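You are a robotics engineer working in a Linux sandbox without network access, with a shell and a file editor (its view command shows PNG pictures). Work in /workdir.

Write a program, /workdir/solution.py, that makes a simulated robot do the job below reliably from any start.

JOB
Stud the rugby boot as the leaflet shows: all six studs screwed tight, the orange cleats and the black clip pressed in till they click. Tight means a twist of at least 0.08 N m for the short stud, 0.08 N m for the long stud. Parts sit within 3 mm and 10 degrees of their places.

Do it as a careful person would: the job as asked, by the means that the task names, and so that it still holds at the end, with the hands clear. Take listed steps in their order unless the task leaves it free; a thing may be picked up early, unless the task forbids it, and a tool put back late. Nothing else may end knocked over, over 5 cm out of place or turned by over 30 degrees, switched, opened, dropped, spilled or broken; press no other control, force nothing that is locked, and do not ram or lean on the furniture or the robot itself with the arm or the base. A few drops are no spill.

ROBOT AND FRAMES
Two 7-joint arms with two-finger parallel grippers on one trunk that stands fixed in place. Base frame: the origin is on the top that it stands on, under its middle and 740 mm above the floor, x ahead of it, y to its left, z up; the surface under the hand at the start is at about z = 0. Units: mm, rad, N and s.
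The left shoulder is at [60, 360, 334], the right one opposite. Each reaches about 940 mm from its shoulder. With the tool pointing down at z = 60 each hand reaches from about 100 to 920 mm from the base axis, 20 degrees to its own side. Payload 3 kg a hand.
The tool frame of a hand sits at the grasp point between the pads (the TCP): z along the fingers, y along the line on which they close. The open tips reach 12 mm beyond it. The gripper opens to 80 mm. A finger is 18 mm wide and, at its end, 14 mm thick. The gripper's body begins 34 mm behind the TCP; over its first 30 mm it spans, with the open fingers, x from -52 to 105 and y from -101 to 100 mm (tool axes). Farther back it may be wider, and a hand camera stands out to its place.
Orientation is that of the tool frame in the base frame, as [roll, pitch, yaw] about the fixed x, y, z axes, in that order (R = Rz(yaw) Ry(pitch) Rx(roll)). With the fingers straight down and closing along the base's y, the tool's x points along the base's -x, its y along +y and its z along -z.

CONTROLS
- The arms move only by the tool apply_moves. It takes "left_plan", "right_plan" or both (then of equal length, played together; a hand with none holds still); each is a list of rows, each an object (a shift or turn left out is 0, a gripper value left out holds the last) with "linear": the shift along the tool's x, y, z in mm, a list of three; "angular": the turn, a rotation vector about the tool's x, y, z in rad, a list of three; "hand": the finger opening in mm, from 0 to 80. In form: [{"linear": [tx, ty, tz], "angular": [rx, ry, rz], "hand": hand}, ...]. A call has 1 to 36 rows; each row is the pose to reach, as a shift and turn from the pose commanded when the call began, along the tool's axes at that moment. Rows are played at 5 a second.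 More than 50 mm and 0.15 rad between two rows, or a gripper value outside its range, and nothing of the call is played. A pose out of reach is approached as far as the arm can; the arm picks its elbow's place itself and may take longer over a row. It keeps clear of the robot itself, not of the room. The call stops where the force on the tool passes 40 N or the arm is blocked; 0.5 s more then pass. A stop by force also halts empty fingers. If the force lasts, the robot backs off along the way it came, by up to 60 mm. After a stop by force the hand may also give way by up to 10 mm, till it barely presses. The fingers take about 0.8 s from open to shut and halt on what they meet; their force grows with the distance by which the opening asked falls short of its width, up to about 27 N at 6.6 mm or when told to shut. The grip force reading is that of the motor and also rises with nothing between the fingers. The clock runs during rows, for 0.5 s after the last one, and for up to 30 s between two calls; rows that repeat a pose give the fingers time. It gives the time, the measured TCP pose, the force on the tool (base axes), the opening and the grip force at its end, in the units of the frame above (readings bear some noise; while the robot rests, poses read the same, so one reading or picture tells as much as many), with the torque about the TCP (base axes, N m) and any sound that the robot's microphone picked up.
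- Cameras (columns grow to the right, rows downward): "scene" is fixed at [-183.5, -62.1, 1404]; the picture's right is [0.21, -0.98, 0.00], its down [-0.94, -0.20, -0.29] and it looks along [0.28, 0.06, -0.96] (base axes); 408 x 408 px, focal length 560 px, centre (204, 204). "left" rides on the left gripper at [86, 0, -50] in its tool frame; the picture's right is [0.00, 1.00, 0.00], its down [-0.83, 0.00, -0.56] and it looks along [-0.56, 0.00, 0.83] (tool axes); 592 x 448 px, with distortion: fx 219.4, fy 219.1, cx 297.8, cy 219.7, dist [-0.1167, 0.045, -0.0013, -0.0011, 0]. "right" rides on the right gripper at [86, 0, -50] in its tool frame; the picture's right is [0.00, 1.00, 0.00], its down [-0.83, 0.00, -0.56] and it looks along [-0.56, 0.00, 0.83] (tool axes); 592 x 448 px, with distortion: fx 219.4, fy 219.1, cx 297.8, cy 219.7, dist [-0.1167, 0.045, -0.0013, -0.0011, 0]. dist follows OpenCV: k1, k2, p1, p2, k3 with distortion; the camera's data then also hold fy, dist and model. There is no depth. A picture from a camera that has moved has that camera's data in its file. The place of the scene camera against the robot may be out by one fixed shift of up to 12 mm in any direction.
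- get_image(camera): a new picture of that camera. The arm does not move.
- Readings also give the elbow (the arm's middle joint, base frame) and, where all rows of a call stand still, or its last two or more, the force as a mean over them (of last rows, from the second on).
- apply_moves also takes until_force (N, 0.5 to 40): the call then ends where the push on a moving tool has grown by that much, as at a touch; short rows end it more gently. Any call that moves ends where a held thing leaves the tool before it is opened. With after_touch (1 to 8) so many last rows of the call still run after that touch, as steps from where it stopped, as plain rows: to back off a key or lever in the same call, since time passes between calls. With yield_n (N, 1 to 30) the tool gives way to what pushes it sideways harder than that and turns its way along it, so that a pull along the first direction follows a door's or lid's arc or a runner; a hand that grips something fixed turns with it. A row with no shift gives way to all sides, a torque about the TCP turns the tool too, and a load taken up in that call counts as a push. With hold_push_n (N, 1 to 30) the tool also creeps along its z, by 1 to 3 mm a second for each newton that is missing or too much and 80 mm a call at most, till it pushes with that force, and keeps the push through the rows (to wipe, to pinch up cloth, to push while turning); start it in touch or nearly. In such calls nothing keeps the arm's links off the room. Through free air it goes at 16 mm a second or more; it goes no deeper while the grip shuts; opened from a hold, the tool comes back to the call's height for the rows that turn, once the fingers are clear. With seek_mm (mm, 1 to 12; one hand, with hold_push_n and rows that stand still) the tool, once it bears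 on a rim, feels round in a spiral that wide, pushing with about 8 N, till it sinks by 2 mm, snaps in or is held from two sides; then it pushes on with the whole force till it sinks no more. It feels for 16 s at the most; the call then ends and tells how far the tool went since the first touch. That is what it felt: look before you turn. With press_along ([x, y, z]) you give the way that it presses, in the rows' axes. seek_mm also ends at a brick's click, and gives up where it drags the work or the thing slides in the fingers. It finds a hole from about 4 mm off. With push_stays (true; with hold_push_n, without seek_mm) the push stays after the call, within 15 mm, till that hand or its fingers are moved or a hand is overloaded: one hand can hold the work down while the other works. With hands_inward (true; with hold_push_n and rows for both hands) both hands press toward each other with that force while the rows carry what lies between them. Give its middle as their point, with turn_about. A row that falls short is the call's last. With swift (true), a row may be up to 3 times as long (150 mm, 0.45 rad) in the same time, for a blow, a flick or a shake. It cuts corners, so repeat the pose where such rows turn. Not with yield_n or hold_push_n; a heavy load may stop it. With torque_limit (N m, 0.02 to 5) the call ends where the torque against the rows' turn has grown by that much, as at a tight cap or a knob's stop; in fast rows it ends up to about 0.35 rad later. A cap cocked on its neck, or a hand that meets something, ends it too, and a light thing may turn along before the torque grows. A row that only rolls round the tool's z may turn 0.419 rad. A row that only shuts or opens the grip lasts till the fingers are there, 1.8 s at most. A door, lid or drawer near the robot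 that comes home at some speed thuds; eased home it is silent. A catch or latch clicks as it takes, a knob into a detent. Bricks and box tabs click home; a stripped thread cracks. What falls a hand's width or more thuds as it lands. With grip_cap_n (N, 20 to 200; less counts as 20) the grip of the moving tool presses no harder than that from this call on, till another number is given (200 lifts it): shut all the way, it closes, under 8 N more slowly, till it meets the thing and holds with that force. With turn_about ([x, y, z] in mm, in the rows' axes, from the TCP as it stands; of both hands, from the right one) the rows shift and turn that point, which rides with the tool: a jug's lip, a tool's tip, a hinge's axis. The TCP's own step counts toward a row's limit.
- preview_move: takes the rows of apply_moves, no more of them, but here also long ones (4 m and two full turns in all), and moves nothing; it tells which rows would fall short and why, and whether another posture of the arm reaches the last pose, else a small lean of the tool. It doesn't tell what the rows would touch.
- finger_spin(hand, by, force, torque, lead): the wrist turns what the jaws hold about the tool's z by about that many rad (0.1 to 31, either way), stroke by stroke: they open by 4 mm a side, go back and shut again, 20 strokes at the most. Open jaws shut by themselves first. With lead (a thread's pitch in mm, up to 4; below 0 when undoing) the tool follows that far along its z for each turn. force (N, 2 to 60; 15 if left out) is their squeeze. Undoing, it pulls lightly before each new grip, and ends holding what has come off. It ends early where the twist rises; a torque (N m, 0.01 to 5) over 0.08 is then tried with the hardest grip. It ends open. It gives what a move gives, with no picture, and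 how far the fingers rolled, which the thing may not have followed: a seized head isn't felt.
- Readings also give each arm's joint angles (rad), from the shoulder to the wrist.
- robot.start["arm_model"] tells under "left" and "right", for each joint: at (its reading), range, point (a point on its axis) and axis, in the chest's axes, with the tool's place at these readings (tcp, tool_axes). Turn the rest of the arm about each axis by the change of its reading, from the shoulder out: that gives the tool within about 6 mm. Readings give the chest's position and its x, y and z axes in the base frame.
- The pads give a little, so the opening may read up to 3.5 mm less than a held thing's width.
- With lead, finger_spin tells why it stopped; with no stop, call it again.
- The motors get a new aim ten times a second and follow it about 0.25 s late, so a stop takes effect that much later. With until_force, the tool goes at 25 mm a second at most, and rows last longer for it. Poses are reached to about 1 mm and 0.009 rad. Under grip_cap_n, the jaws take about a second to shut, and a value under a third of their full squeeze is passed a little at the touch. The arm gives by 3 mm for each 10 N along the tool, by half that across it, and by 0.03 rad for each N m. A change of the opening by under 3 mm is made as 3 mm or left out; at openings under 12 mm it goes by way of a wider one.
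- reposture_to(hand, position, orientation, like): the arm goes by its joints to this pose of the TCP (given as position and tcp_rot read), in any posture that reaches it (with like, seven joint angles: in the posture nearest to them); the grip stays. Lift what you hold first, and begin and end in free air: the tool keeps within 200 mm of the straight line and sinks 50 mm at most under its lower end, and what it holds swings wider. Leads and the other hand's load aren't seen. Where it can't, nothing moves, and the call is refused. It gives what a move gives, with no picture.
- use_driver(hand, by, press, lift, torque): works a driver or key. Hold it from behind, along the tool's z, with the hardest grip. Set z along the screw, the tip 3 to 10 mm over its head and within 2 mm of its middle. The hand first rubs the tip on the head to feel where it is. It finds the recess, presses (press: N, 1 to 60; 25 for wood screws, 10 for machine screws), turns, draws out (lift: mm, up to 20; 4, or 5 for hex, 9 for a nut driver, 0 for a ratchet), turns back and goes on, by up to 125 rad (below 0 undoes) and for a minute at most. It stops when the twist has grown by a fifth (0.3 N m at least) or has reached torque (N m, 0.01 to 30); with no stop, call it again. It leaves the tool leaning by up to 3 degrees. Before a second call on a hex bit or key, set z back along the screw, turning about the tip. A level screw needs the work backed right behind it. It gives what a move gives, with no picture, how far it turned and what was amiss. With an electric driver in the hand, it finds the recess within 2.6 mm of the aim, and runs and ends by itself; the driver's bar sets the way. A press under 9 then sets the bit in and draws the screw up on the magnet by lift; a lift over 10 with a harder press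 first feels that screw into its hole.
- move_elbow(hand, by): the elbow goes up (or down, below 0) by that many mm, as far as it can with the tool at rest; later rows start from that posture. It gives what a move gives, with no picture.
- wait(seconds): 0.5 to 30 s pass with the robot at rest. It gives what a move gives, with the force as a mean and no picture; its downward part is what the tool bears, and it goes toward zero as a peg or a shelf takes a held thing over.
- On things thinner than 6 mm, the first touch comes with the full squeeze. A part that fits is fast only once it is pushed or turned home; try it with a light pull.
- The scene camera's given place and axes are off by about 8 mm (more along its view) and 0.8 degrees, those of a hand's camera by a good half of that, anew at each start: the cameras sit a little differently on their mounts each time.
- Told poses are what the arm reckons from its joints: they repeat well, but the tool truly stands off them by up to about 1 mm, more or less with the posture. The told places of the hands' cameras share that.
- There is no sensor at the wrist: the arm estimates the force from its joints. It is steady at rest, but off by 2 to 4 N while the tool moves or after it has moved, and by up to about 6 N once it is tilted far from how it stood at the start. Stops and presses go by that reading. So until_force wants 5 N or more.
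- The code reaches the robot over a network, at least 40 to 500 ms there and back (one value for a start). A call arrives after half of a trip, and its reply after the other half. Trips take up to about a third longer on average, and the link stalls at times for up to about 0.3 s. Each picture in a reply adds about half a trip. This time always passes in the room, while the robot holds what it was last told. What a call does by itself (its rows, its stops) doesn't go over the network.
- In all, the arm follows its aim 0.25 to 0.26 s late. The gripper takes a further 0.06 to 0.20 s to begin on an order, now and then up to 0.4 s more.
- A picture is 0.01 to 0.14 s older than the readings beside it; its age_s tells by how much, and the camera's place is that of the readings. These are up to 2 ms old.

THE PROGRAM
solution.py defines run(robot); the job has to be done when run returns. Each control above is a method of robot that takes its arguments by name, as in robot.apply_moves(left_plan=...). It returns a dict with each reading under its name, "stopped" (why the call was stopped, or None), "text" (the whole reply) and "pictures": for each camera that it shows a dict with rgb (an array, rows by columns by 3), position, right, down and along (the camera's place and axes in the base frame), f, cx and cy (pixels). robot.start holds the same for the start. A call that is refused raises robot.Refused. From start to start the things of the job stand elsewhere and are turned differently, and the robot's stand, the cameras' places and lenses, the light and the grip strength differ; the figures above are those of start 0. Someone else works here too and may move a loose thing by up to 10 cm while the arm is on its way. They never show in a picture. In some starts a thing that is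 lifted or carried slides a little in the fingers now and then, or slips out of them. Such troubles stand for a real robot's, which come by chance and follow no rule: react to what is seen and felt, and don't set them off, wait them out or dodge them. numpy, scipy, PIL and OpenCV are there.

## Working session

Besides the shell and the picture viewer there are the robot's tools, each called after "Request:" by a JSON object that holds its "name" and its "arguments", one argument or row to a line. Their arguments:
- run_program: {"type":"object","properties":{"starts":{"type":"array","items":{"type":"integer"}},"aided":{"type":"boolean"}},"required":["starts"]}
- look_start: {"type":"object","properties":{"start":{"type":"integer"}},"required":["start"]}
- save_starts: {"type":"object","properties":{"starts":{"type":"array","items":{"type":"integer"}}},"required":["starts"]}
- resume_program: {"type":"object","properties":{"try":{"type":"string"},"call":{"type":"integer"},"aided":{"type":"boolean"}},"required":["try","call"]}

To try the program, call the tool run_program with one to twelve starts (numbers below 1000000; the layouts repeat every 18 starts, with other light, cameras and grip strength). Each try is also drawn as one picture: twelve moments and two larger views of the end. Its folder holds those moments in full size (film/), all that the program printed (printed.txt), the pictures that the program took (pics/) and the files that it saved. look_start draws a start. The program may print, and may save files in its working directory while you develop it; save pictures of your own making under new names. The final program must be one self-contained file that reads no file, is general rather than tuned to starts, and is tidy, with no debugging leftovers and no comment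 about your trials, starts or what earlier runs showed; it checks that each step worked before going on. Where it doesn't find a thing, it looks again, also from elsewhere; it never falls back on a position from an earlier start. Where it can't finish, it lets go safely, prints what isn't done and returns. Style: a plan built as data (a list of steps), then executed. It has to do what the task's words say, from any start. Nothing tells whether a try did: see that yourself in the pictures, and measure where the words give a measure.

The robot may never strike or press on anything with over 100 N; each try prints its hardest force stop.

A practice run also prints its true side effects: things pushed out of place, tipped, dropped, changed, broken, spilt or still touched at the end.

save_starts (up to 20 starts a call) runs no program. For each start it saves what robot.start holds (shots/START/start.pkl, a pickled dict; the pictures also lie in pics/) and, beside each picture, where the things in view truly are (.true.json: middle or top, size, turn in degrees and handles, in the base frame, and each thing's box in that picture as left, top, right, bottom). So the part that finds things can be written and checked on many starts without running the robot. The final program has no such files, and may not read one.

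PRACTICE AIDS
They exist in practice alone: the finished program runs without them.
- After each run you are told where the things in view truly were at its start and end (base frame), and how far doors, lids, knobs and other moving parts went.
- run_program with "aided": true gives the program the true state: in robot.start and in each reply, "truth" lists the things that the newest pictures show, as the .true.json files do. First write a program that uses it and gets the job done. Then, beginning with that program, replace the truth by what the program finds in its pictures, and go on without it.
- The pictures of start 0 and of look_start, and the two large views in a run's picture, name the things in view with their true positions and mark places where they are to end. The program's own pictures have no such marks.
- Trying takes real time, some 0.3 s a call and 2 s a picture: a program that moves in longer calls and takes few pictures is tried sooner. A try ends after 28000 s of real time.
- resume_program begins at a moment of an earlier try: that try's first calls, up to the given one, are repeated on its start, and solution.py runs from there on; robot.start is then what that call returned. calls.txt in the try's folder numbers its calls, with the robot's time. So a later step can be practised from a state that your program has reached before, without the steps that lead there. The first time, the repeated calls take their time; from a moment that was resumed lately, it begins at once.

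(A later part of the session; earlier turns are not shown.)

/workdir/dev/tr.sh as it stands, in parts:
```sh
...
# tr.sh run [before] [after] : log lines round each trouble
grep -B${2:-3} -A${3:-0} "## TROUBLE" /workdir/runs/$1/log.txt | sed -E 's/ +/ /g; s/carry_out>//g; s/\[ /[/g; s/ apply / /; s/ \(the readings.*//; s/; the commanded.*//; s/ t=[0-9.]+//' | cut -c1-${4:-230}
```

```bash
cd /workdir/dev; cat src/70_rig.py src/75_look.py src/80_handle.py
```

```text
# ---------------------------------------------------------------- the robot and what it knows

EITHER = {"left": 0.0, "right": 0.0}


class Rig:
    def __init__(self, robot):
        self.robot, self.last = robot, robot.start
        self.scene, self.views, self.sweeps = Scene(), [], 0
        self.aims, self.turned = {}, {}
        self.arms = {side: Arm(self, side) for side in SIDES}

    def call(self, name, **arguments):
        try:
            self.last = getattr(self.robot, name)(**arguments)
        except self.robot.Refused as refusal:
            raise Trouble(f"{name} was refused: {refusal}") from refusal
        return self.last

    def other(self, arm):
        return self.arms[opposite(arm.side)]

    def use(self, side):
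        """An arm, with the other one out of its way."""
        self.arms[opposite(side)].retire()
        return self.arms[side]

    def obstacles(self, arm, ignore=None):
        return np.array([TABLE, *self.scene.things(ignore), *self.other(arm).boxes()])

    def look(self, arm):
        arm.line(arm.p)
        return View(self.robot.get_image(camera=arm.side)["pictures"][arm.side], arm)

    def favouring_the_busy_arm(self):
        return {side: 1.0 * arm.resting() for side, arm in self.arms.items()}

    def go(self, options, hover=False, opening=False, ignore=None):
        """Bring a hand to the first of the (side, pose) options that it can reach, or to a short way before it."""
        failed = []
        for side, pose in islice(options, 400):
            if any(side == s and norm(pose.p - q.p) < 40 and norm(log_rot(q.R.T @ pose.R)) < 0.12 for s, q in failed):
                continue
            arm = self.use(side)
            if opening:
                arm.grip(pose.opening)
            aim = (pose.hover(), pose.R, pose.p, ignore) if hover else (pose.p, pose.R)
            if arm.reach(*aim) or len(failed) % 3 == 0 and arm.retire() and arm.reach(*aim):
                return arm, pose
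            failed.append((side, pose))
            if len(failed) > 10:
                break
        return None, None


def opposite(side):
    return SIDES[side == "left"]


# ---------------------------------------------------------------- looking round

SWEEP = ((400, 130, 0.2), (190, 125, 0.45), (310, 340, 0.45))
SWEEP_Z = 370.0
SWEEP_SHIFTS = ((0, 0), (60, -50), (20, 70))
ROUND_THE_BOOT = (((-30, 0, 260), 0.0, 0.3), ((0, -30, 250), 1.57, 0.2), ((30, 0, 260), 3.1, 0.2), ((60, 0, 280), 0.0, 0.45))
LEAFLET_PUSH = 40.0
LEAST_MATCH = {"long stud": 1.1, "short stud": 0.85, "cleat": 1.5, "clip": 1.1}


def look_from(rig, arm, eye, yaw, pitch):
    """The view from a camera position, as a list that is empty if the arm can't get there."""
    R = tool(yaw, pitch)
    p = eye - R @ CAMERA_AT
    arm.grip(80)
    return [rig.look(arm)] if arm.reach(p, R) or arm.retire() and arm.reach(p, R) else []


def sweep(rig):
    """Views of the whole table from both hands, each time from other places."""
    dx, dy = SWEEP_SHIFTS[rig.sweeps % len(SWEEP_SHIFTS)]
    rig.sweeps += 1
    views = []
    for side in sorted(SIDES, key=rig.favouring_the_busy_arm().get):
        arm = rig.use(side)
        for x, y, pitch in SWEEP:
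            views += look_from(rig, arm, vec(x + dx, -MIRROR[side] * (y + dy), SWEEP_Z), 0.0, pitch)
    return views


def find_boot(rig):
    """Find the boot, and learn on it how each hand's camera sits on its mount."""
    scene = rig.scene
    views = sweep(rig)
    pose, score = match_sole(views, vec(320, 0, SOLE_Z, 0, 0, 0), PLACES, 260, np.radians(np.arange(-30, 31, 2)), 1.5)
    if score < 0.03:
        raise Trouble("the boot's sockets do not show in the pictures")
    scene.boot = scene.jig = pose
    for side in sorted(SIDES, key=rig.favouring_the_busy_arm().get):
        arm, s = rig.use(side), MIRROR[side]
        close = [view for eye, yaw, pitch in ROUND_THE_BOOT
                 for view in look_from(rig, arm, pose[:3] * vec(1, 1, 0) + eye * vec(1, s, 1), s * yaw, pitch)]
        sightings = [sighting for view in close for sighting in sight_boot(view, scene.boot, PLACES)[1]]
        scene.boot, arm.camera_fix, agreeing = fit_boot(sightings, scene.boot, np.zeros(6))
        if len(agreeing) < 18:
            arm.camera_fix = np.zeros(6)
            raise Trouble(f"the {side} camera shows only {len(agreeing)} clear sockets and slots in {len(close)} views")
        views += close
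    scene.jig = scene.boot
    for view in views:
        view.correct(rig.arms[view.side].camera_fix)
    rig.views = views


def survey(rig, least=0.33):
    """Map the table afresh: the leaflet, the other things on it and the loose parts."""
    scene = rig.scene
    views, rig.views = rig.views or sweep(rig), []
    leaflet, agreeing = locate_leaflet(views, scene.jig)
    if agreeing > 1.0:
        scene.leaflet = leaflet
    elif scene.leaflet is None:
        raise Trouble("the leaflet does not show in the pictures")
    table = TableMap(views, scene)
    scene.bins, scene.flats = table.bins(), table.flats(scene)
    scene.parts = table.parts(scene, least)


def choose(rig, kind):
    """The loose part of a kind to go on with; the table is searched again if none is known."""
    for least in (0.33, 0.2, 0.12, None):
        parts = [part for part in rig.scene.parts if part.kind == kind]
        if parts:
            return min(parts, key=lambda part: (part.failures, not part.moves, part.seen_by is None))
        if least:
            survey(rig, least)
    raise Trouble(f"no loose {kind} shows on the table")


def inspect(rig, part, handicaps):
    """Measure a part from close by, from several sides if its pose is in doubt; forget it if it isn't there."""
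    scene, views, least = rig.scene, [], LEAST_MATCH[part.kind]
    while len(views) < 3:
        near = rig.arms[min(handicaps, key=handicaps.get)].R
        poses = view_poses(part.middle(), scene.tall_things(), near, views)
        arm, _ = rig.go(ranked(poses, scene.things(), handicaps, 10), opening=True)
        if not arm:
            break
        handicaps = {arm.side: 0.0}
        views.append(rig.look(arm))
        seen, score, lead = match_part(views, scene, part, 20, SHAPES[part.kind].rests, np.radians(np.arange(0, 360, 15)))
        plain = seen.rest == "lying" and part.kind != "clip" and score > 1.2 * least and lead > 0.15 * score
        if plain or score < 0.5 * least:
            break
    if not views:
        part.failures += 1
        raise Trouble(f"no hand gets a view of the {part.kind} at {np.round(part.xy)}")
    scene.parts.remove(part)
    if score > least:
        others = [other for other in scene.parts if norm(other.xy - seen.xy) > 9]
        scene.parts = [replace(seen, seen_by=views[0].side, floor=scene.floor(seen.xy)), *others]


def confirm(rig, arm, part):
    """The part as the hand sees it from just before the grip, or None if it no longer lies as it did."""
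    view = rig.look(arm)
    corners = part.corners()
    if (view.shows(corners) & ~hidden(view.p, corners, rig.scene.tall_things())).mean() < 0.7:
        return part
    seen, score, _ = match_part([view], rig.scene, part, 8, [part.rest], [part.yaw])
    if score > 0.55 * LEAST_MATCH[part.kind] and norm(seen.xy - part.xy) < 5 and abs(wrap(seen.yaw - part.yaw)) < 0.13:
        return seen
    part.seen_by = None
    return None


def make_room(rig):
    """Slide the leaflet's stand a little way back from the parts at its foot."""
    scene = rig.scene
    foot, axes = scene.leaflet
    R, way = tool(heading(axes[:, 0]), -0.6), axes[:, 0]
    touch = foot + way * 55 + UP * 130
    options = Poses.of((touch - way * 20)[None], R[None], 80)
    arm, _ = rig.go([(side, options[0]) for side in sorted(SIDES, key=rig.favouring_the_busy_arm().get)], opening=True)
    if not arm:
        raise Trouble("no hand reaches the leaflet")
    scene.leaflet_slid = True
    arm.line(touch + way * LEAFLET_PUSH, step=3, until_force=14)
    arm.line(touch - way * 20)
    survey(rig)


# ---------------------------------------------------------------- getting a part into the hand

HANDOVER_AT, HANDOVER_LEAN = vec(390, 0, 250), 0.45
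PAD_GIVE = 1.5


def check_held(arm, width=None, slack=2.5):
    """Raise unless the fingers hold something, and that by the given width."""
    if arm.gap() < 1.5:
        raise Trouble(f"the {arm.side} hand is empty")
    if width and abs(arm.gap() + PAD_GIVE - width) > slack:
        raise Trouble(f"the {arm.side} fingers stand {arm.gap():.1f} mm apart on a part {width:.0f} mm wide")


def pick(rig, arm, part, grip, final):
    """From just before a grip: look again, then take the part and lift it. False if it lies elsewhere."""
    seen = confirm(rig, arm, part)
    if not seen:
        return False
    spin = turn(2, (seen.yaw - part.yaw) * final)
    p, R = seen.middle() + spin @ (grip.p - part.middle()), spin @ grip.R
    try:
        arm.line(p + grip.back * 20, R)
        arm.settle(p + grip.back * 3, R, within=0.6, until_force=12)
        arm.line(p, step=1.5)
        if final and part.rest == "lying":
            arm.line(p - R[:, 0] * (PINCH_STANDOFF + 2.5), step=2)
        arm.grip(0)
        check_held(arm, grip.width, 2.5 if final else 0.7 * grip.width)
    except Trouble:
        part.seen_by, part.failures = None, part.failures + 1
        arm.grip(grip.opening)
        arm.line(p + grip.back * HOVER, R)
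        raise
    rig.scene.parts.remove(part)
    arm.laden = True
    arm.line(arm.p + grip.back * HOVER, step=12)
    check_held(arm)
    return True


def relocate(rig, part, takers, room):
    """Carry a part to an open spot; False if no hand has that much room to grip it (under 0: may brush things)."""
    scene, things = rig.scene, rig.scene.things(part)
    slimmed = box(things[:, 3], things[:, 4] + min(room, 0) * vec(1, 1, 0), things[:, :3])
    targets = stages(scene, part, takers)

    def downs(side, grip):
        return ranked(set_downs(part, grip, *targets), things, {side: 0.0}, 4)

    grips = ranked(loose_grips(part), slimmed, rig.favouring_the_busy_arm(), max(room, 1))
    arm, grip = rig.go(promising_first(grips, downs), hover=True, opening=True, ignore=part)
    if not arm:
        return False
    spots = list(islice(downs(arm.side, grip), 200))
    if not spots:
        part.failures += 1
        raise Trouble(f"there is no open spot for the {part.kind}")
    if pick(rig, arm, part, grip, final=False):
        _, down = rig.go(spots, hover=True)
        if down is None:
            raise Trouble(f"no open spot is in reach for the {part.kind}")
        check_held(arm)
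        set_down(arm, down)
        moved = down.R @ grip.R.T
        scene.parts.append(Part(part.kind, SHAPES[part.kind].ready, (down.p + moved @ (part.middle() - grip.p))[:2],
                                part.yaw + heading(moved[:, 0]), moves=part.moves + 1))
    return True


def set_down(arm, down):
    arm.line(down.p + down.back * 12)
    arm.line(down.p, step=2, until_force=7)
    arm.grip(arm.gap() + 13)
    arm.laden = False
    arm.line(down.hover(), step=15)


def let_go(rig):
    """Lay whatever the hands still hold on open spots of the table."""
    holding = [arm for arm in rig.arms.values() if arm.opening == 0 and arm.gap() > 1.5]
    for arm in rig.arms.values():
        arm.laden = arm in holding
    for arm in holding:
        spots = rig.scene.open_spots(None)
        k, yaw = combinations(np.arange(len(spots)), np.radians(np.arange(0, 360, 45)))
        downs = Poses.of(np.c_[spots[k], 0 * k + TIP + TIP_CLEARANCE], tool(yaw), arm.gap() + 13, norm(spots[k] - arm.p[:2]) / 100)
        _, down = rig.go(ranked(downs, rig.scene.things(), {arm.side: 0.0}, 14), hover=True)
        if down is None:
            raise Trouble(f"no open spot is in reach of the {arm.side} hand")
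        set_down(arm, down)
        rig.scene.parts = []


def hand_over(rig, giver, kind):
    """Pass a part that is pinched at its foot to the other hand, which takes it along its axis."""
    taker, shape, s = rig.other(giver), SHAPES[kind], MIRROR[giver.side]
    R = turn(1, HANDOVER_LEAN) @ frame(vec(0, s, -1), vec(0, -s, -1))
    axes = frame(R[:, 0], R[:, 2]) @ turn(2, -s * np.pi / 2)
    taker.grip(shape.grip_width + 10)
    giver.travel(HANDOVER_AT, R)
    giver.settle(HANDOVER_AT, R)
    check_held(giver, shape.foot_width)
    at, pinching = pinch(kind)
    p = giver.measured()[0] - R @ pinching.T @ at - axes[:, 2] * SEAT_TO_TCP
    taker.travel(p - axes[:, 2] * 50, axes)
    try:
        taker.line(p - axes[:, 2] * 20)
        taker.settle(p, until_force=12)
        taker.grip(0)
        check_held(taker, shape.grip_width, 5.0)
    except Trouble:
        taker.grip(shape.grip_width + 16)
        taker.line(p - axes[:, 2] * 60, step=20)
        raise
    giver.grip(shape.foot_width + 14)
    giver.laden, taker.laden = False, True
    taker.line(p - axes[:, 2] * 60, step=20)
    giver.retire()
    check_held(taker, shape.grip_width)
    return taker


def fitters(point):
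    """The arms that can work at a point of the boot, each with a cost that grows as it nears its own base."""
    distances = {side: norm((point - SHOULDER[side])[:2]) for side in SIDES}
    return {side: max(420 - r, 0) / 20 for side, r in distances.items() if r > 330}


def free_up(rig, part, takers):
    """Bring a part to where it can be taken for fitting, making room for that if need be."""
    scene = rig.scene
    foot, axes = scene.leaflet
    crowded = part.moves > 1 and not scene.leaflet_slid
    if not crowded and relocate(rig, part, takers, 4.0):
        return
    if crowded or not scene.leaflet_slid and (foot[:2] - part.xy) @ axes[:2, 0] < 150:
        make_room(rig)
    elif not any(relocate(rig, part, takers, room) for room in (1.0, -6.0)):
        part.failures += 1
        raise Trouble(f"no hand has room to grip the {part.kind} at {np.round(part.xy)}")


def fetch(rig, place):
    """Get a part for a place into a hand, ready to be fitted; gives that arm."""
    scene, shape = rig.scene, SHAPES[place.kind]
    sides = fitters(scene.mouth(place))
    takers = sides if shape.ready == "upright" else {opposite(side): cost for side, cost in sides.items()}
    for _ in range(20):
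        part = choose(rig, place.kind)
        grips = final_grips(part.kind, *(v[None] for v in part.pose()))
        options = list(ranked(grips, scene.things(part), takers, 6, AWKWARD)) if part.rest == shape.ready else []
        if part.seen_by is None:
            inspect(rig, part, {options[0][0]: 0.0} if options and part.moves else rig.favouring_the_busy_arm())
            continue
        arm, grip = rig.go(options, hover=True, opening=True, ignore=part)
        if not arm:
            free_up(rig, part, takers)
        elif pick(rig, arm, part, grip, final=True):
            return arm if shape.ready == "upright" else hand_over(rig, arm, part.kind)
    raise Trouble(f"no {place.kind} could be taken")
```

```bash
cd /workdir/dev; cat src/85_fit.py src/90_job.py; cat log.py e_full.py
```

```text
# ---------------------------------------------------------------- fitting a part

FOOT_TO_TCP = SEAT_TO_TCP + 5
SEARCH = np.array([(0, 0), (1.7, 0), (-1.7, 0), (0.8, 1.4), (-0.8, -1.4), (0.8, -1.4), (-0.8, 1.4),
                   (3.4, 0), (-3.4, 0), (5, 0), (-5, 0), (0, 0)]) @ np.eye(2, 3)
START_TURN, TEST_LIFTS, THREAD_PLAY = 1.2, (5.5, 10.0), 2.3
THREAD_PITCH, FREE_TURN, LEAST_TURN = 0.8, 26.0, 32.0
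STROKE, HEX_FACE = np.pi, np.pi / 3
TIGHTENING_TORQUE = 0.12
PRESS_FORCE = 32.0
FOREFOOT, FOREFOOT_HALF_WIDTH = vec(1, -50, 0), 44.0
SEATED = -14.0, 8.0
FINGER_THICKNESS = 14.0


def fitting_axes(scene, arm):
    return tool(MIRROR[arm.side] * np.pi / 2 + scene.boot[5] / 100)


def measure_boot(rig, arm, place):
    """Measure the boot anew from above a place; tells whether the place's own mouth is open."""
    scene = rig.scene
    rig.use(arm.side)
    places = [other for other in PLACES if other is place or other not in scene.fitted]
    for height, aside in ((70, 45), (90, 75), (120, 60)):
        R = fitting_axes(scene, arm)
        arm.travel(scene.mouth(place) + height * UP - aside * R[:, 0], R)
        pose, sightings = sight_boot(rig.look(arm), scene.boot, places)
        is_open = any(seen is place for _, seen, _ in sightings)
        if is_open or len(sightings) > 1:
            scene.boot = pose
        if is_open or place in scene.fitted:
            break
    return is_open


def reseat(rig, arm):
    """Push a boot that has rolled aside on its jig back with the back of a finger; tells whether there was need."""
    scene = rig.scene
    home, across = scene.on_jig(FOREFOOT), boot_axes(scene.jig)[1][:, 0]
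    aside = (scene.on_boot(FOREFOOT) - home) @ across
    if SEATED[0] < aside < SEATED[1]:
        return False
    out = across * np.sign(aside)
    arm = rig.use(arm.side if arm.side in fitters(home + 90 * out) else opposite(arm.side))
    end = home + out * (FOREFOOT_HALF_WIDTH + arm.gap() / 2 + FINGER_THICKNESS) - 3 * UP
    start = end + out * (abs(aside) + 8)
    arm.travel(start + 60 * UP, fitting_axes(scene, arm))
    if not arm.line(start, until_force=10)["stopped"]:
        arm.line(end, step=1.5, rest=2)
        scene.boot = scene.boot - np.r_[across * aside, 0, 0, 0]
    arm.line(start, step=10)
    arm.line(start + 60 * UP)
    return True


def look_at_place(rig, arm, place):
    """See that the boot sits on its jig, and where; tells whether a place is open."""
    is_open = measure_boot(rig, arm, place)
    return measure_boot(rig, arm, place) if reseat(rig, arm) else is_open


def bear_down(arm, mouth, depth):
    """Lower the hand by small steps till its part bears on the boot, or would be that deep in a mouth."""
    free = arm.push()
    for z in mouth[2] + FOOT_TO_TCP - np.arange(1.8, depth, 1.3):
        arm.line(np.r_[arm.p[:2], z], step=1.5, rest=2)
        if arm.push() - free + 3 * (arm.measured()[0][2] - z) > 5:
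            break


def sole_rise(before, after, mouth):
    """By how much the sole round a mouth lies higher in one view than in another; None if it is quite unlike."""
    points = grid(mouth, np.eye(3), 24, 24, 0.5)
    shown = np.all([view.shows(points) & ~hidden(view.p, points, box(mouth + 20 * UP, (11, 11, 22))[None])
                    for view in (before, after)], 0)

    def pattern(view, rise):
        tone = tones(view.sample(points + rise * UP))
        return np.tanh(10 * (blurred(tone, 0.5, 0.5) - blurred(tone, 3, 0.5)))[shown].ravel()

    match, rise = max((np.corrcoef(pattern(before, 0), pattern(after, rise))[0, 1], rise) for rise in np.arange(-3, 12, 0.5))
    return rise if match > 0.45 else None


def catch_thread(rig, arm, place):
    """Set a stud on its socket and turn it a little; tells whether the boot then follows a light pull."""
    start, R, mouth = arm.p, arm.R, rig.scene.mouth(place)
    bear_down(arm, mouth, 6)
    arm.line(arm.p, R @ turn(2, START_TURN))
    view, bearing = rig.look(arm), np.r_[arm.p[:2], arm.measured()[0][2]]
    for lift in TEST_LIFTS:
        before, height = view, arm.measured()[0][2]
        arm.line(bearing + lift * UP, step=2)
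        view = rig.look(arm)
        rise = sole_rise(before, view, mouth)
        if lift == TEST_LIFTS[-1] if rise is None else arm.measured()[0][2] - height - rise < THREAD_PLAY:
            arm.line(bearing, step=2)
            return True
    arm.line(start + 4 * UP, R, step=4)
    return False


def snap_in(rig, arm, place, touches):
    """Lower a cleat or the clip, and press it home if it sinks deeper than on the rim; tells whether it snapped in."""
    start, free, mouth = arm.p, arm.push(), rig.scene.mouth(place)
    bear_down(arm, mouth, 9)
    touches.append(arm.measured()[0][2] - mouth[2])
    if touches[-1] < max(touches) - 2.5:
        while not snapped(rig.last) and arm.push() - free < PRESS_FORCE and arm.p[2] > mouth[2] and not rig.last["stopped"]:
            arm.line(arm.p - 1.3 * UP, rest=1)
    if snapped(rig.last):
        return True
    arm.line(start + 2 * UP, step=4)
    return False


def snapped(reply):
    return "snap" in reply["text"] or "click" in reply["text"]


def insert(rig, place, engage):
    """Fetch a part and engage it in its place, trying round the aim that worked last; gives the arm."""
    scene, arm = rig.scene, fetch(rig, place)
    habit = arm.side, SHAPES[place.kind].ready
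    for offset in rig.aims.get(habit, 0 * UP) + SEARCH:
        if not look_at_place(rig, arm, place):
            raise Trouble(f"the place for the {place.kind} does not show")
        R = fitting_axes(scene, arm)
        arm.settle(scene.mouth(place) + (FOOT_TO_TCP + 4) * UP + R @ offset, R, within=0.4)
        check_held(arm, SHAPES[place.kind].grip_width)
        if engage(rig, arm, place):
            rig.aims[habit] = offset
            scene.fitted.append(place)
            return arm
    arm.line(arm.p + 50 * UP)
    raise Trouble(f"the {place.kind} does not enter its place")


def leave(rig, arm, place):
    """Open the fingers, lift the hand off a fitted part, and see that the part has stayed."""
    arm.line(arm.measured()[0])
    arm.grip(SHAPES[place.kind].grip_width + 11)
    arm.laden = False
    arm.line(arm.p + 50 * UP, step=15)
    if look_at_place(rig, arm, place):
        rig.scene.fitted.remove(place)
        raise Trouble(f"the {place.kind} has not stayed in its place")


def press_in(rig, place):
    if place not in rig.scene.fitted:
        leave(rig, insert(rig, place, partial(snap_in, touches=[FOOT_TO_TCP + 1])), place)


def wind_back(arm, place):
    """Open the fingers, and turn back by whole faces of the stud till the wrist has room for a stroke."""
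    arm.grip(SHAPES[place.kind].grip_width + 10)
    back = MIRROR[arm.side] * (REST_JOINTS[6] - arm.joints()[6]) - STROKE / 2
    arm.roll(HEX_FACE * round(back / HEX_FACE))


def run_down(rig, arm, place):
    """Turn a stud down the free part of its thread, with the hand kept on the socket's axis."""
    wind_back(arm, place)
    while rig.turned[place] < FREE_TURN:
        arm.line(arm.p - UP * THREAD_PITCH * STROKE / (2 * np.pi))
        arm.grip(0)
        if arm.gap() < 1.5 or arm.roll(STROKE, torque_limit=2 * TIGHTENING_TORQUE)["stopped"]:
            break
        rig.turned[place] += STROKE
        wind_back(arm, place)


def tighten(rig, arm, place):
    """Turn a stud home; tells whether its twist rose to the tightening torque at the thread's end."""
    for _ in range(5):
        reply = arm.call("finger_spin", hand=arm.side, by=20, force=20, torque=TIGHTENING_TORQUE, lead=THREAD_PITCH)
        arm.opening = arm.gap()
        rig.turned[place] += reply["fingers rolled"]
        if "rose to the torque" in reply["text"] and rig.turned[place] > LEAST_TURN:
            return True
        if "nothing" in reply["text"]:
            break
    return False


def return_to_stud(rig, place):
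    """Bring open fingers round a stud that is started in its socket; gives that arm, or None if the stud is gone."""
    scene, sides = rig.scene, fitters(rig.scene.mouth(place))
    arm = rig.use(min(sides, key=sides.get))
    arm.grip(SHAPES[place.kind].grip_width + 14)
    if look_at_place(rig, arm, place):
        scene.fitted.remove(place)
        return None
    arm.travel(scene.mouth(place) + 50 * UP, fitting_axes(scene, arm))
    arm.settle(scene.mouth(place) + (SEAT_TO_TCP + 2.5) * UP, until_force=10)
    return arm


def screw_in(rig, place):
    arm = return_to_stud(rig, place) if place in rig.scene.fitted else None
    if not arm:
        arm, rig.turned[place] = insert(rig, place, catch_thread), 0.0
    run_down(rig, arm, place)
    tight = tighten(rig, arm, place)
    leave(rig, arm, place)
    if not tight:
        raise Trouble(f"the {place.kind} is not tight after {rig.turned[place]:.0f} rad")


# ---------------------------------------------------------------- the job

TRIES = 10


@dataclass(frozen=True)
class Step:
    name: str
    action: object
    arguments: tuple = ()


def clear_hands(rig):
    let_go(rig)
    for arm in rig.arms.values():
        arm.retire()


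def make_plan():
    """The steps, in the leaflet's order."""
    plan = [Step("find the boot", find_boot), Step("map the table", survey)]
    for k, place in enumerate(PLACES):
        number = sum(other.kind == place.kind for other in PLACES[:k + 1])
        verb, action = ("screw in", screw_in) if "stud" in place.kind else ("press in", press_in)
        plan.append(Step(f"{verb} {place.kind} {number}", action, (place,)))
    return [*plan, Step("take the hands clear", clear_hands)]


def carry_out(rig, step):
    """Do a step, starting it again with empty hands after any trouble; tells whether it worked."""
    for attempt in range(TRIES):
        try:
            if attempt:
                let_go(rig)
            step.action(rig, *step.arguments)
            return True
        except Trouble as trouble:
            print(f"{step.name}: {trouble}")
    return False


def run(robot):
    rig, plan = Rig(robot), make_plan()
    while plan and carry_out(rig, plan[0]):
        plan.pop(0)
    if plan:
        carry_out(rig, plan[-1])
        print("Not done:", "; ".join(step.name for step in plan[:-1] or plan))
    else:
        print("The boot is studded.")
# ---- logging
import inspect as I
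def _note(rig,r):
    T=r.get('truth') or []; rig.T=getattr(rig,'T',[]); rig.lastT=T
    for t in T:
        if t['name'] not in KIND: rig.T=[x for x in rig.T if x['name']!=t['name']]+[t]
    return T
_call=Rig.call
def call(s,name,**k):
    r=_call(s,name,**k); s.calls=getattr(s,'calls',0)+1
    side=k.get('hand') or ('left' if 'left_plan' in k else 'right')
    where='>'.join(f.function for f in I.stack(0)[1:6][::-1] if f.function not in('play','call','run','<module>'))
    with open('log.txt','a') as f: print(s.calls,name[:5],where,st(s.arms[side]),s.arms[side].joints(),[e[:100] for e in extra(r)] or '',file=f)
    return r
Rig.call=call
def look(s,arm,tag=None):
    names=[f.function for f in I.stack(0)[1:5] if f.function not in('look_from','<listcomp>')]
    arm.line(arm.p); r=s.robot.get_image(camera=arm.side); s.calls+=1; _note(s,r); dump(s,arm.side,r,tag or names[0])
    v=View(r['pictures'][arm.side],arm); v.r=r; v.n=s.calls; return v
Rig.look=look
def loose(T): return [true_part(t) for t in T if t['name'] in KIND and t['centre'][2]<40]
def merge(rig,parts):
    for p in parts:
        rig.scene.parts=[q for q in rig.scene.parts if not(q.kind==p.kind and norm(q.xy-p.xy)<8)]+[p]
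_ir=Arm.in_reach
def in_reach(s,p,R):
    s.rig.calls=getattr(s.rig,'calls',0)+1; rb=s.rig.robot
    class P:
        def preview_move(_,**k): P.r=rb.preview_move(**k); return P.r
    s.rig.robot=P()
    try: ok=_ir(s,p,R)
    finally: s.rig.robot=rb
    if not ok:
        with open('log.txt','a') as f: print('## preview',s.rig.calls,s.side,p[-1],P.r['text'].replace('\n',' ')[:600],file=f)
    return ok
Arm.in_reach=in_reach
# ---- tracing
def L(*a):
    with open('log.txt','a') as f: print('##',*a,file=f)
def short(p): return f"{p.kind} {p.rest} {p.xy.round(1)} y{np.degrees(wrap(p.yaw)):.0f} f{p.floor:.0f}"
def nearest(rig,p):
    c=[q for q in loose(getattr(rig,'lastT',[])) if q.kind==p.kind]
    if not c: return ''
    q=min(c,key=lambda q:norm(q.xy-p.xy)); return f"true {q.rest} d{(p.xy-q.xy).round(1)} dy{np.degrees(wrap(p.yaw-q.yaw)):.0f}"
_mp=match_part
def match_part(views,scene,guess,reach,rests,yaws):
    r=_mp(views,scene,guess,reach,rests,yaws); L('match',len(views),short(r[0]),f's{r[1]:.2f} l{r[2]:.2f}',nearest(RIG,r[0])); return r
_sr=sole_rise
def sole_rise(*a):
    r=_sr(*a); L('rise',r); return r
_sb=sight_boot
def sight_boot(v,pose,places):
    r=_sb(v,pose,places); L('boot',r[0],len(r[1]),tshow(v.r) if v.r.get('truth') else ''); return r
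_sv=survey
def survey(rig,*a):
    _sv(rig,*a); L('survey',rig.scene.leaflet[0],[(p.kind,p.xy.round()) for p in rig.scene.parts])
_ll=locate_leaflet
def locate_leaflet(*a):
    r=_ll(*a); L('leaflet score',r[1]); return r
_co=carry_out
def carry_out(rig,step):
    global RIG; RIG=rig; rig.calls=getattr(rig,'calls',0); L('STEP',step.name)
    pickle.dump(freeze(rig),open(f'state_{rig.calls:04d}.state','wb'))
    r=_co(rig,step); L('END',step.name,r); TL.append(f"{rig.calls}@{rig.last['time']:.0f}"); return r
def freeze(rig):
    S=rig.scene
    return dict(scene={**vars(S),'parts':[vars(p) for p in S.parts],'fitted':[PLACES.index(p) for p in S.fitted]},aims=rig.aims,turned={PLACES.index(p):v for p,v in rig.turned.items()},sweeps=rig.sweeps,arms={s:{k:v for k,v in vars(a).items() if k!='rig'} for s,a in rig.arms.items()})
def thaw(rig,d):
    s=d['scene']; rig.scene=Scene(**{**s,'parts':[Part(**p) for p in s['parts']],'fitted':[PLACES[k] for k in s['fitted']]}); rig.aims=d['aims']; rig.turned={PLACES[k]:v for k,v in d.get('turned',{}).items()}; rig.sweeps=d['sweeps']
    for side,a in d['arms'].items(): vars(rig.arms[side]).update(a)
_TI=Trouble.__init__
def _ti(s,m): _TI(s,m); L('TROUBLE',m)
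Trouble.__init__=_ti
TL=[]
_run=run
def run(robot):
    try: _run(robot)
    finally: print(*TL)
```

```bash
cd /workdir/dev; grep -n "STEP\|TROUBLE\|survey \[" ../runs/035_start54/log.txt | cut -c1-420 | head -40; grep -c "## preview" ../runs/035_start54/log.txt; ls ../runs/035_start54/*.state
```

```text
1:## STEP find the boot
46:## STEP map the table
48:## survey [421.93 -50.08   0.  ] [('short stud', array([377.,   0.])), ('cleat', array([ 353., -148.])), ('short stud', array([386.,  40.])), ('cleat', array([ 343., -101.])), ('short stud', array([157., 140.])), ('long stud', array([199., 109.])), ('long stud', array([292., 280.])), ('cleat', array([328., 100.])), ('short stud', array([183., -91.])), ('cleat', array([123.,  50.])), ('clip', array([  49., -191.]))
50:## STEP screw in long stud 1
171:## STEP screw in long stud 2
277:## STEP screw in short stud 1
300:## survey [454.78 -50.08   0.  ] [('cleat', array([ 352., -149.])), ('cleat', array([ 343., -102.])), ('short stud', array([385.,  38.])), ('short stud', array([377.,  -1.])), ('cleat', array([327., 102.])), ('short stud', array([156., 138.])), ('cleat', array([122.,  50.])), ('short stud', array([181., -90.])), ('clip', array([  48., -193.]))]
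442:## STEP screw in short stud 2
548:## STEP screw in short stud 3
673:## STEP screw in short stud 4
699:## TROUBLE no hand has room to grip the short stud at [185. -91.]
718:## TROUBLE no hand has room to grip the short stud at [185. -91.]
737:## TROUBLE no hand has room to grip the short stud at [185. -91.]
756:## TROUBLE no hand has room to grip the short stud at [185. -91.]
775:## TROUBLE no hand has room to grip the short stud at [185. -91.]
794:## TROUBLE no hand has room to grip the short stud at [185. -91.]
813:## TROUBLE no hand has room to grip the short stud at [185. -91.]
832:## TROUBLE no hand has room to grip the short stud at [185. -91.]
851:## TROUBLE no hand has room to grip the short stud at [185. -91.]
870:## TROUBLE no hand has room to grip the short stud at [185. -91.]
872:## STEP take the hands clear
81
../runs/035_start54/state_0000.state
../runs/035_start54/state_0066.state
../runs/035_start54/state_0197.state
../runs/035_start54/state_0313.state
../runs/035_start54/state_0500.state
../runs/035_start54/state_0618.state
../runs/035_start54/state_0753.state
../runs/035_start54/state_0942.state
```

```bash
cd /workdir/dev; grep -n "STEP\|TROUBLE\|survey \[" ../runs/035_start69/log.txt | cut -c1-420 | head -60; ls ../runs/035_start69/*.state
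```

```text
1:## STEP find the boot
45:## STEP map the table
47:## survey [420.62   0.66   0.  ] [('cleat', array([ 141., -137.])), ('cleat', array([144., -81.])), ('short stud', array([230., 318.])), ('short stud', array([378., 190.])), ('cleat', array([ 312., -356.])), ('long stud', array([158.,   7.])), ('cleat', array([ 324., -155.])), ('long stud', array([389., 111.])), ('short stud', array([180., 250.])), ('clip', array([355.,  29.])), ('short stud', array([272., 148.]))
49:## STEP screw in long stud 1
195:## STEP screw in long stud 2
324:## STEP screw in short stud 1
440:## STEP screw in short stud 2
555:## STEP screw in short stud 3
643:## STEP screw in short stud 4
666:## survey [453.06   0.66   0.  ] [('cleat', array([ 141., -138.])), ('cleat', array([143., -82.])), ('cleat', array([ 323., -156.])), ('short stud', array([270., 147.])), ('cleat', array([ 313., -357.])), ('clip', array([354.,  28.]))]
760:## STEP press in cleat 1
799:## TROUBLE the left hand is empty
829:## TROUBLE reposture_to was refused: it found no way there; nothing moved
852:## survey [453.62   0.66   0.  ] [('cleat', array([361., 173.])), ('cleat', array([ 323., -156.])), ('cleat', array([ 313., -357.])), ('clip', array([354.,  29.]))]
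1030:## STEP press in cleat 2
1105:## STEP press in cleat 3
1162:## STEP press in cleat 4
1179:## survey [453.     0.66   0.  ] [('clip', array([353.,  28.]))]
1191:## survey [452.87   0.66   0.  ] [('clip', array([355.,  28.]))]
1206:## survey [453.71   0.66   0.  ] [('clip', array([353.,  29.]))]
1207:## TROUBLE no loose cleat shows on the table
1222:## survey [453.3    0.66   0.  ] [('clip', array([354.,  28.]))]
1234:## survey [453.33   0.66   0.  ] [('clip', array([355.,  28.]))]
1249:## survey [453.91   0.66   0.  ] [('clip', array([354.,  29.]))]
1250:## TROUBLE no loose cleat shows on the table
1266:## survey [452.82   0.66   0.  ] [('clip', array([354.,  28.]))]
1279:## survey [453.25   0.66   0.  ] [('clip', array([354.,  28.]))]
1294:## survey [453.6    0.66   0.  ] [('clip', array([354.,  29.]))]
1295:## TROUBLE no loose cleat shows on the table
1310:## survey [452.89   0.66   0.  ] [('clip', array([353.,  28.]))]
1322:## survey [452.92   0.66   0.  ] [('clip', array([354.,  28.]))]
1337:## survey [453.43   0.66   0.  ] [('clip', array([353.,  29.]))]
1338:## TROUBLE no loose cleat shows on the table
1353:## survey [453.18   0.66   0.  ] [('clip', array([353.,  28.]))]
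1365:## survey [453.12   0.66   0.  ] [('clip', array([355.,  28.]))]
1380:## survey [453.62   0.66   0.  ] [('clip', array([353.,  29.]))]
1381:## TROUBLE no loose cleat shows on the table
1397:## survey [453.63   0.66   0.  ] [('clip', array([354.,  28.]))]
1410:## survey [452.94   0.66   0.  ] [('clip', array([354.,  28.]))]
1425:## survey [453.85   0.66   0.  ] [('clip', array([354.,  29.]))]
1426:## TROUBLE no loose cleat shows on the table
1441:## survey [453.17   0.66   0.  ] [('clip', array([354.,  28.]))]
1453:## survey [452.98   0.66   0.  ] [('clip', array([354.,  28.]))]
1468:## survey [454.33   0.66   0.  ] [('clip', array([354.,  28.]))]
1469:## TROUBLE no loose cleat shows on the table
1484:## survey [453.36   0.66   0.  ] [('clip', array([354.,  28.]))]
1496:## survey [453.25   0.66   0.  ] [('clip', array([354.,  28.]))]
1511:## survey [453.87   0.66   0.  ] [('clip', array([354.,  28.]))]
1512:## TROUBLE no loose cleat shows on the table
1528:## survey [453.28   0.66   0.  ] [('clip', array([354.,  28.]))]
1541:## survey [452.99   0.66   0.  ] [('clip', array([354.,  28.]))]
1556:## survey [453.58   0.66   0.  ] [('clip', array([353.,  29.]))]
1557:## TROUBLE no loose cleat shows on the table
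1572:## survey [453.22   0.66   0.  ] [('clip', array([354.,  28.]))]
1584:## survey [453.14   0.66   0.  ] [('clip', array([354.,  28.]))]
1599:## survey [453.85   0.66   0.  ] [('clip', array([354.,  29.]))]
1600:## TROUBLE no loose cleat shows on the table
1602:## STEP take the hands clear
../runs/035_start69/state_0000.state
../runs/035_start69/state_0065.state
../runs/035_start69/state_0223.state
../runs/035_start69/state_0362.state
../runs/035_start69/state_0489.state
../runs/035_start69/state_0616.state
../runs/035_start69/state_0715.state
../runs/035_start69/state_0851.state
../runs/035_start69/state_1162.state
../runs/035_start69/state_1245.state
../runs/035_start69/state_1308.state
../runs/035_start69/state_2036.state
```

```bash
cd /workdir/dev; sed -n 673,720p ../runs/035_start54/log.txt | sed -E 's/ +/ /g; s/carry_out>//g; s/\[ /[/g; s/ apply / /' | cut -c1-520
```

```text
## STEP screw in short stud 4
754 inspect>go>grip>line left p=[273.3 -169.2 196. ] gap=80.0 F=[0.4 1. 1.7] t=1398.0 [0.55 0.3 0.66 2.12 -0.26 0.79 -0.29] ['head pan, tilt: [-0.063, 1.201]']
756 fetch>inspect>go>reach left p=[181.6 -175.4 147.3] gap=80.0 F=[0. 1. 0.1] t=1399.5 [0.7 0.35 0.64 2.21 -0.34 0.67 0.02] ['head pan, tilt: [-0.063, 1.201]']
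757 fetch>inspect>look>line left p=[181.4 -176.4 147. ] gap=80.0 F=[-0.4 1.5 -0.1] t=1400.3 [0.7 0.36 0.64 2.21 -0.34 0.67 0.02] ['head pan, tilt: [-0.063, 1.201]']
## match 1 short stud lying [185.1 -90.5] y-46 f0 s1.24 l0.47 true lying d[0.1 -0.5] dy1
760 go>use>retire>reach left p=[477. 355.1 313.2] gap=80.0 F=[-0.1 1.6 0.3] t=1411.7 [-0.04 -0.38 0.05 2.52 0.03 1. -0.67] ['head pan, tilt: [-0.063, 1.201]']
761 go>use>retire>reach left p=[429.3 474.1 339.2] gap=80.0 F=[0.3 1.1 1.6] t=1413.9 [-0.19 -0.5 -0.1 2.55 -0.05 1.09 -0.71] ['head pan, tilt: [-0.063, 1.201]']
762 relocate>go>grip>line right p=[430.3 -474.9 339.8] gap=33.2 F=[-1.2 2. -1.4] t=1415.2 [-0.29 -0.5 -0.01 2.55 -0.01 1.09 -0.74] ['head pan, tilt: [-0.063, 1.201]']
763 relocate>go>grip>line left p=[429.4 475.2 339.3] gap=62.9 F=[-0.1 1.5 1.7] t=1417.4 [-0.19 -0.5 -0.1 2.55 -0.05 1.09 -0.71] ['head pan, tilt: [-0.063, 1.201]']
## preview 764 left [171.34 -104.97 17.55] left hand would fall short: row 21 (row 21: the arm would meet the other arm; short by 22.0 mm and 0.017 rad; another posture of the arm reaches the last pose)
765 relocate>go>grip>line right p=[430.3 -474.9 339.7] gap=64.2 F=[-1.2 1.9 -1.3] t=1419.1 [-0.29 -0.5 -0.01 2.55 -0.01 1.09 -0.74] ['head pan, tilt: [-0.063, 1.201]']
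766 relocate>go>grip>line right p=[430.3 -474.9 339.7] gap=33.2 F=[-1. 2. -1.4] t=1426.1 [-0.29 -0.5 -0.01 2.55 -0.01 1.09 -0.74] ['head pan, tilt: [-0.063, 1.201]']
## preview 767 left [171.34 -104.97 17.55] left hand would fall short: row 21 (row 21: the arm would meet the other arm; short by 22.0 mm and 0.017 rad; another posture of the arm reaches the last pose)
768 relocate>go>grip>line right p=[430.3 -474.9 339.7] gap=64.2 F=[-1.2 2.1 -1.5] t=1428.1 [-0.29 -0.5 -0.01 2.55 -0.01 1.09 -0.74] ['head pan, tilt: [-0.063, 1.201]']
769 relocate>go>grip>line right p=[430.3 -474.9 339.7] gap=33.2 F=[-1.2 2. -1.5] t=1435.3 [-0.29 -0.5 -0.01 2.55 -0.01 1.09 -0.74] ['head pan, tilt: [-0.063, 1.201]']
770 relocate>go>grip>line left p=[429.4 475.1 339.3] gap=67.0 F=[-0.1 1.5 1.7] t=1437.3 [-0.19 -0.5 -0.1 2.55 -0.05 1.09 -0.71] ['head pan, tilt: [-0.063, 1.201]']
771 relocate>go>grip>line right p=[430.3 -474.9 339.7] gap=66.3 F=[-1.2 2. -1.4] t=1438.9 [-0.29 -0.5 -0.01 2.55 -0.01 1.09 -0.74] ['head pan, tilt: [-0.063, 1.201]']
772 relocate>go>grip>line left p=[429.4 475.1 339.3] gap=62.9 F=[-0.1 1.5 1.9] t=1440.9 [-0.19 -0.5 -0.1 2.55 -0.05 1.09 -0.71] ['head pan, tilt: [-0.063, 1.201]']
773 relocate>go>grip>line right p=[430.3 -474.9 339.7] gap=32.2 F=[-1.1 1.9 -1.4] t=1442.5 [-0.29 -0.5 -0.01 2.55 -0.01 1.09 -0.74] ['head pan, tilt: [-0.063, 1.201]']
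774 relocate>go>grip>line right p=[430.3 -474.9 339.7] gap=63.2 F=[-1.2 2. -1.4] t=1444.1 [-0.29 -0.5 -0.01 2.55 -0.01 1.09 -0.74] ['head pan, tilt: [-0.063, 1.201]']
## preview 775 left [172.26 -105.38 16.82] left hand would fall short: row 21 (row 21: the arm would meet the other arm; short by 19.0 mm and 0.017 rad; another posture of the arm reaches the last pose)
## preview 776 left [172.26 -105.38 16.82] left hand would fall short: row 21 (row 21: the arm would meet the other arm; short by 26.0 mm and 0.017 rad; another posture of the arm reaches the last pose)
## preview 777 left [172.26 -105.38 16.82] left hand would fall short: row 21 (row 21: the arm would meet the other arm; short by 19.0 mm and 0.017 rad; another posture of the arm reaches the last pose)
## preview 778 left [174.28 -107.59 16.82] left hand would fall short: row 21 (row 21: the arm would meet the other arm; short by 10.0 mm and 0.0 rad; another posture of the arm reaches the last pose)
## preview 779 left [174.28 -107.59 16.82] left hand would fall short: row 21 (row 21: the arm would meet the other arm; short by 22.0 mm and 0.017 rad; another posture of the arm reaches the last pose)
## preview 780 left [174.28 -107.59 16.82] left hand would fall short: row 21 (row 21: the arm would meet the other arm; short by 10.0 mm and 0.0 rad; another posture of the arm reaches the last pose)
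## TROUBLE no hand has room to grip the short stud at [185. -91.]
781 relocate>go>grip>line right p=[430.3 -474.9 339.7] gap=33.2 F=[-1.1 2.2 -1.4] t=1451.5 [-0.29 -0.5 -0.01 2.55 -0.01 1.09 -0.74] ['head pan, tilt: [-0.063, 1.201]']
## preview 782 left [171.34 -104.97 17.55] left hand would fall short: row 21 (row 21: the arm would meet the other arm; short by 22.0 mm and 0.017 rad; another posture of the arm reaches the last pose)
783 relocate>go>grip>line right p=[430.3 -474.9 339.7] gap=64.2 F=[-1.2 2.2 -1.4] t=1453.4 [-0.29 -0.5 -0.01 2.55 -0.01 1.09 -0.74] ['head pan, tilt: [-0.063, 1.201]']
784 relocate>go>grip>line right p=[430.3 -474.9 339.7] gap=33.2 F=[-1.1 2.2 -1.4] t=1461.4 [-0.29 -0.5 -0.01 2.55 -0.01 1.09 -0.74] ['head pan, tilt: [-0.063, 1.201]']
## preview 785 left [171.34 -104.97 17.55] left hand would fall short: row 21 (row 21: the arm would meet the other arm; short by 22.0 mm and 0.017 rad; another posture of the arm reaches the last pose)
786 relocate>go>grip>line right p=[430.3 -474.9 339.6] gap=64.2 F=[-1.3 2. -1.3] t=1463.4 [-0.29 -0.5 -0.01 2.55 -0.01 1.09 -0.74] ['head pan, tilt: [-0.063, 1.201]']
787 relocate>go>grip>line right p=[430.3 -474.9 339.6] gap=33.2 F=[-1.1 2. -1.5] t=1470.5 [-0.29 -0.5 -0.01 2.55 -0.01 1.09 -0.74] ['head pan, tilt: [-0.063, 1.201]']
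788 relocate>go>grip>line left p=[428.9 475. 339.1] gap=67.0 F=[0.2 1. 2.8] t=1472.7 [-0.19 -0.51 -0.1 2.55 -0.05 1.09 -0.71] ['head pan, tilt: [-0.063, 1.201]']
789 relocate>go>grip>line right p=[430.3 -474.9 339.6] gap=66.3 F=[-1.3 2.1 -1.5] t=1474.4 [-0.29 -0.5 -0.01 2.55 -0.01 1.09 -0.74] ['head pan, tilt: [-0.063, 1.201]']
790 relocate>go>grip>line left p=[428.9 475. 339.1] gap=62.9 F=[0.4 0.8 2.9] t=1476.3 [-0.19 -0.51 -0.1 2.55 -0.05 1.09 -0.71] ['head pan, tilt: [-0.063, 1.201]']
791 relocate>go>grip>line right p=[430.3 -474.9 339.6] gap=32.2 F=[-1.2 2. -1.3] t=1478.0 [-0.29 -0.5 -0.01 2.55 -0.01 1.09 -0.74] ['head pan, tilt: [-0.063, 1.201]']
792 relocate>go>grip>line right p=[430.3 -474.9 339.6] gap=63.2 F=[-1.2 2.1 -1.4] t=1479.4 [-0.29 -0.5 -0.01 2.55 -0.01 1.09 -0.74] ['head pan, tilt: [-0.063, 1.201]']
## preview 793 left [172.26 -105.38 16.82] left hand would fall short: row 21 (row 21: the arm would meet the other arm; short by 19.0 mm and 0.017 rad; another posture of the arm reaches the last pose)
## preview 794 left [172.26 -105.38 16.82] left hand would fall short: row 21 (row 21: the arm would meet the other arm; short by 26.0 mm and 0.017 rad; another posture of the arm reaches the last pose)
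## preview 795 left [172.26 -105.38 16.82] left hand would fall short: row 21 (row 21: the arm would meet the other arm; short by 19.0 mm and 0.017 rad; another posture of the arm reaches the last pose)
## preview 796 left [174.28 -107.59 16.82] left hand would fall short: row 21 (row 21: the arm would meet the other arm; short by 10.0 mm and 0.0 rad; another posture of the arm reaches the last pose)
## preview 797 left [174.28 -107.59 16.82] left hand would fall short: row 21 (row 21: the arm would meet the other arm; short by 22.0 mm and 0.017 rad; another posture of the arm reaches the last pose)
## preview 798 left [174.28 -107.59 16.82] left hand would fall short: row 21 (row 21: the arm would meet the other arm; short by 10.0 mm and 0.0 rad; another posture of the arm reaches the last pose)
## TROUBLE no hand has room to grip the short stud at [185. -91.]
799 relocate>go>grip>line right p=[430.2 -474.8 339.4] gap=33.2 F=[-1.3 2.1 -1.3] t=1486.2 [-0.29 -0.5 -0.01 2.55 -0.01 1.09 -0.74] ['head pan, tilt: [-0.063, 1.201]']
## preview 800 left [171.34 -104.97 17.55] left hand would fall short: row 21 (row 21: the arm would meet the other arm; short by 22.0 mm and 0.017 rad; another posture of the arm reaches the last pose)
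```

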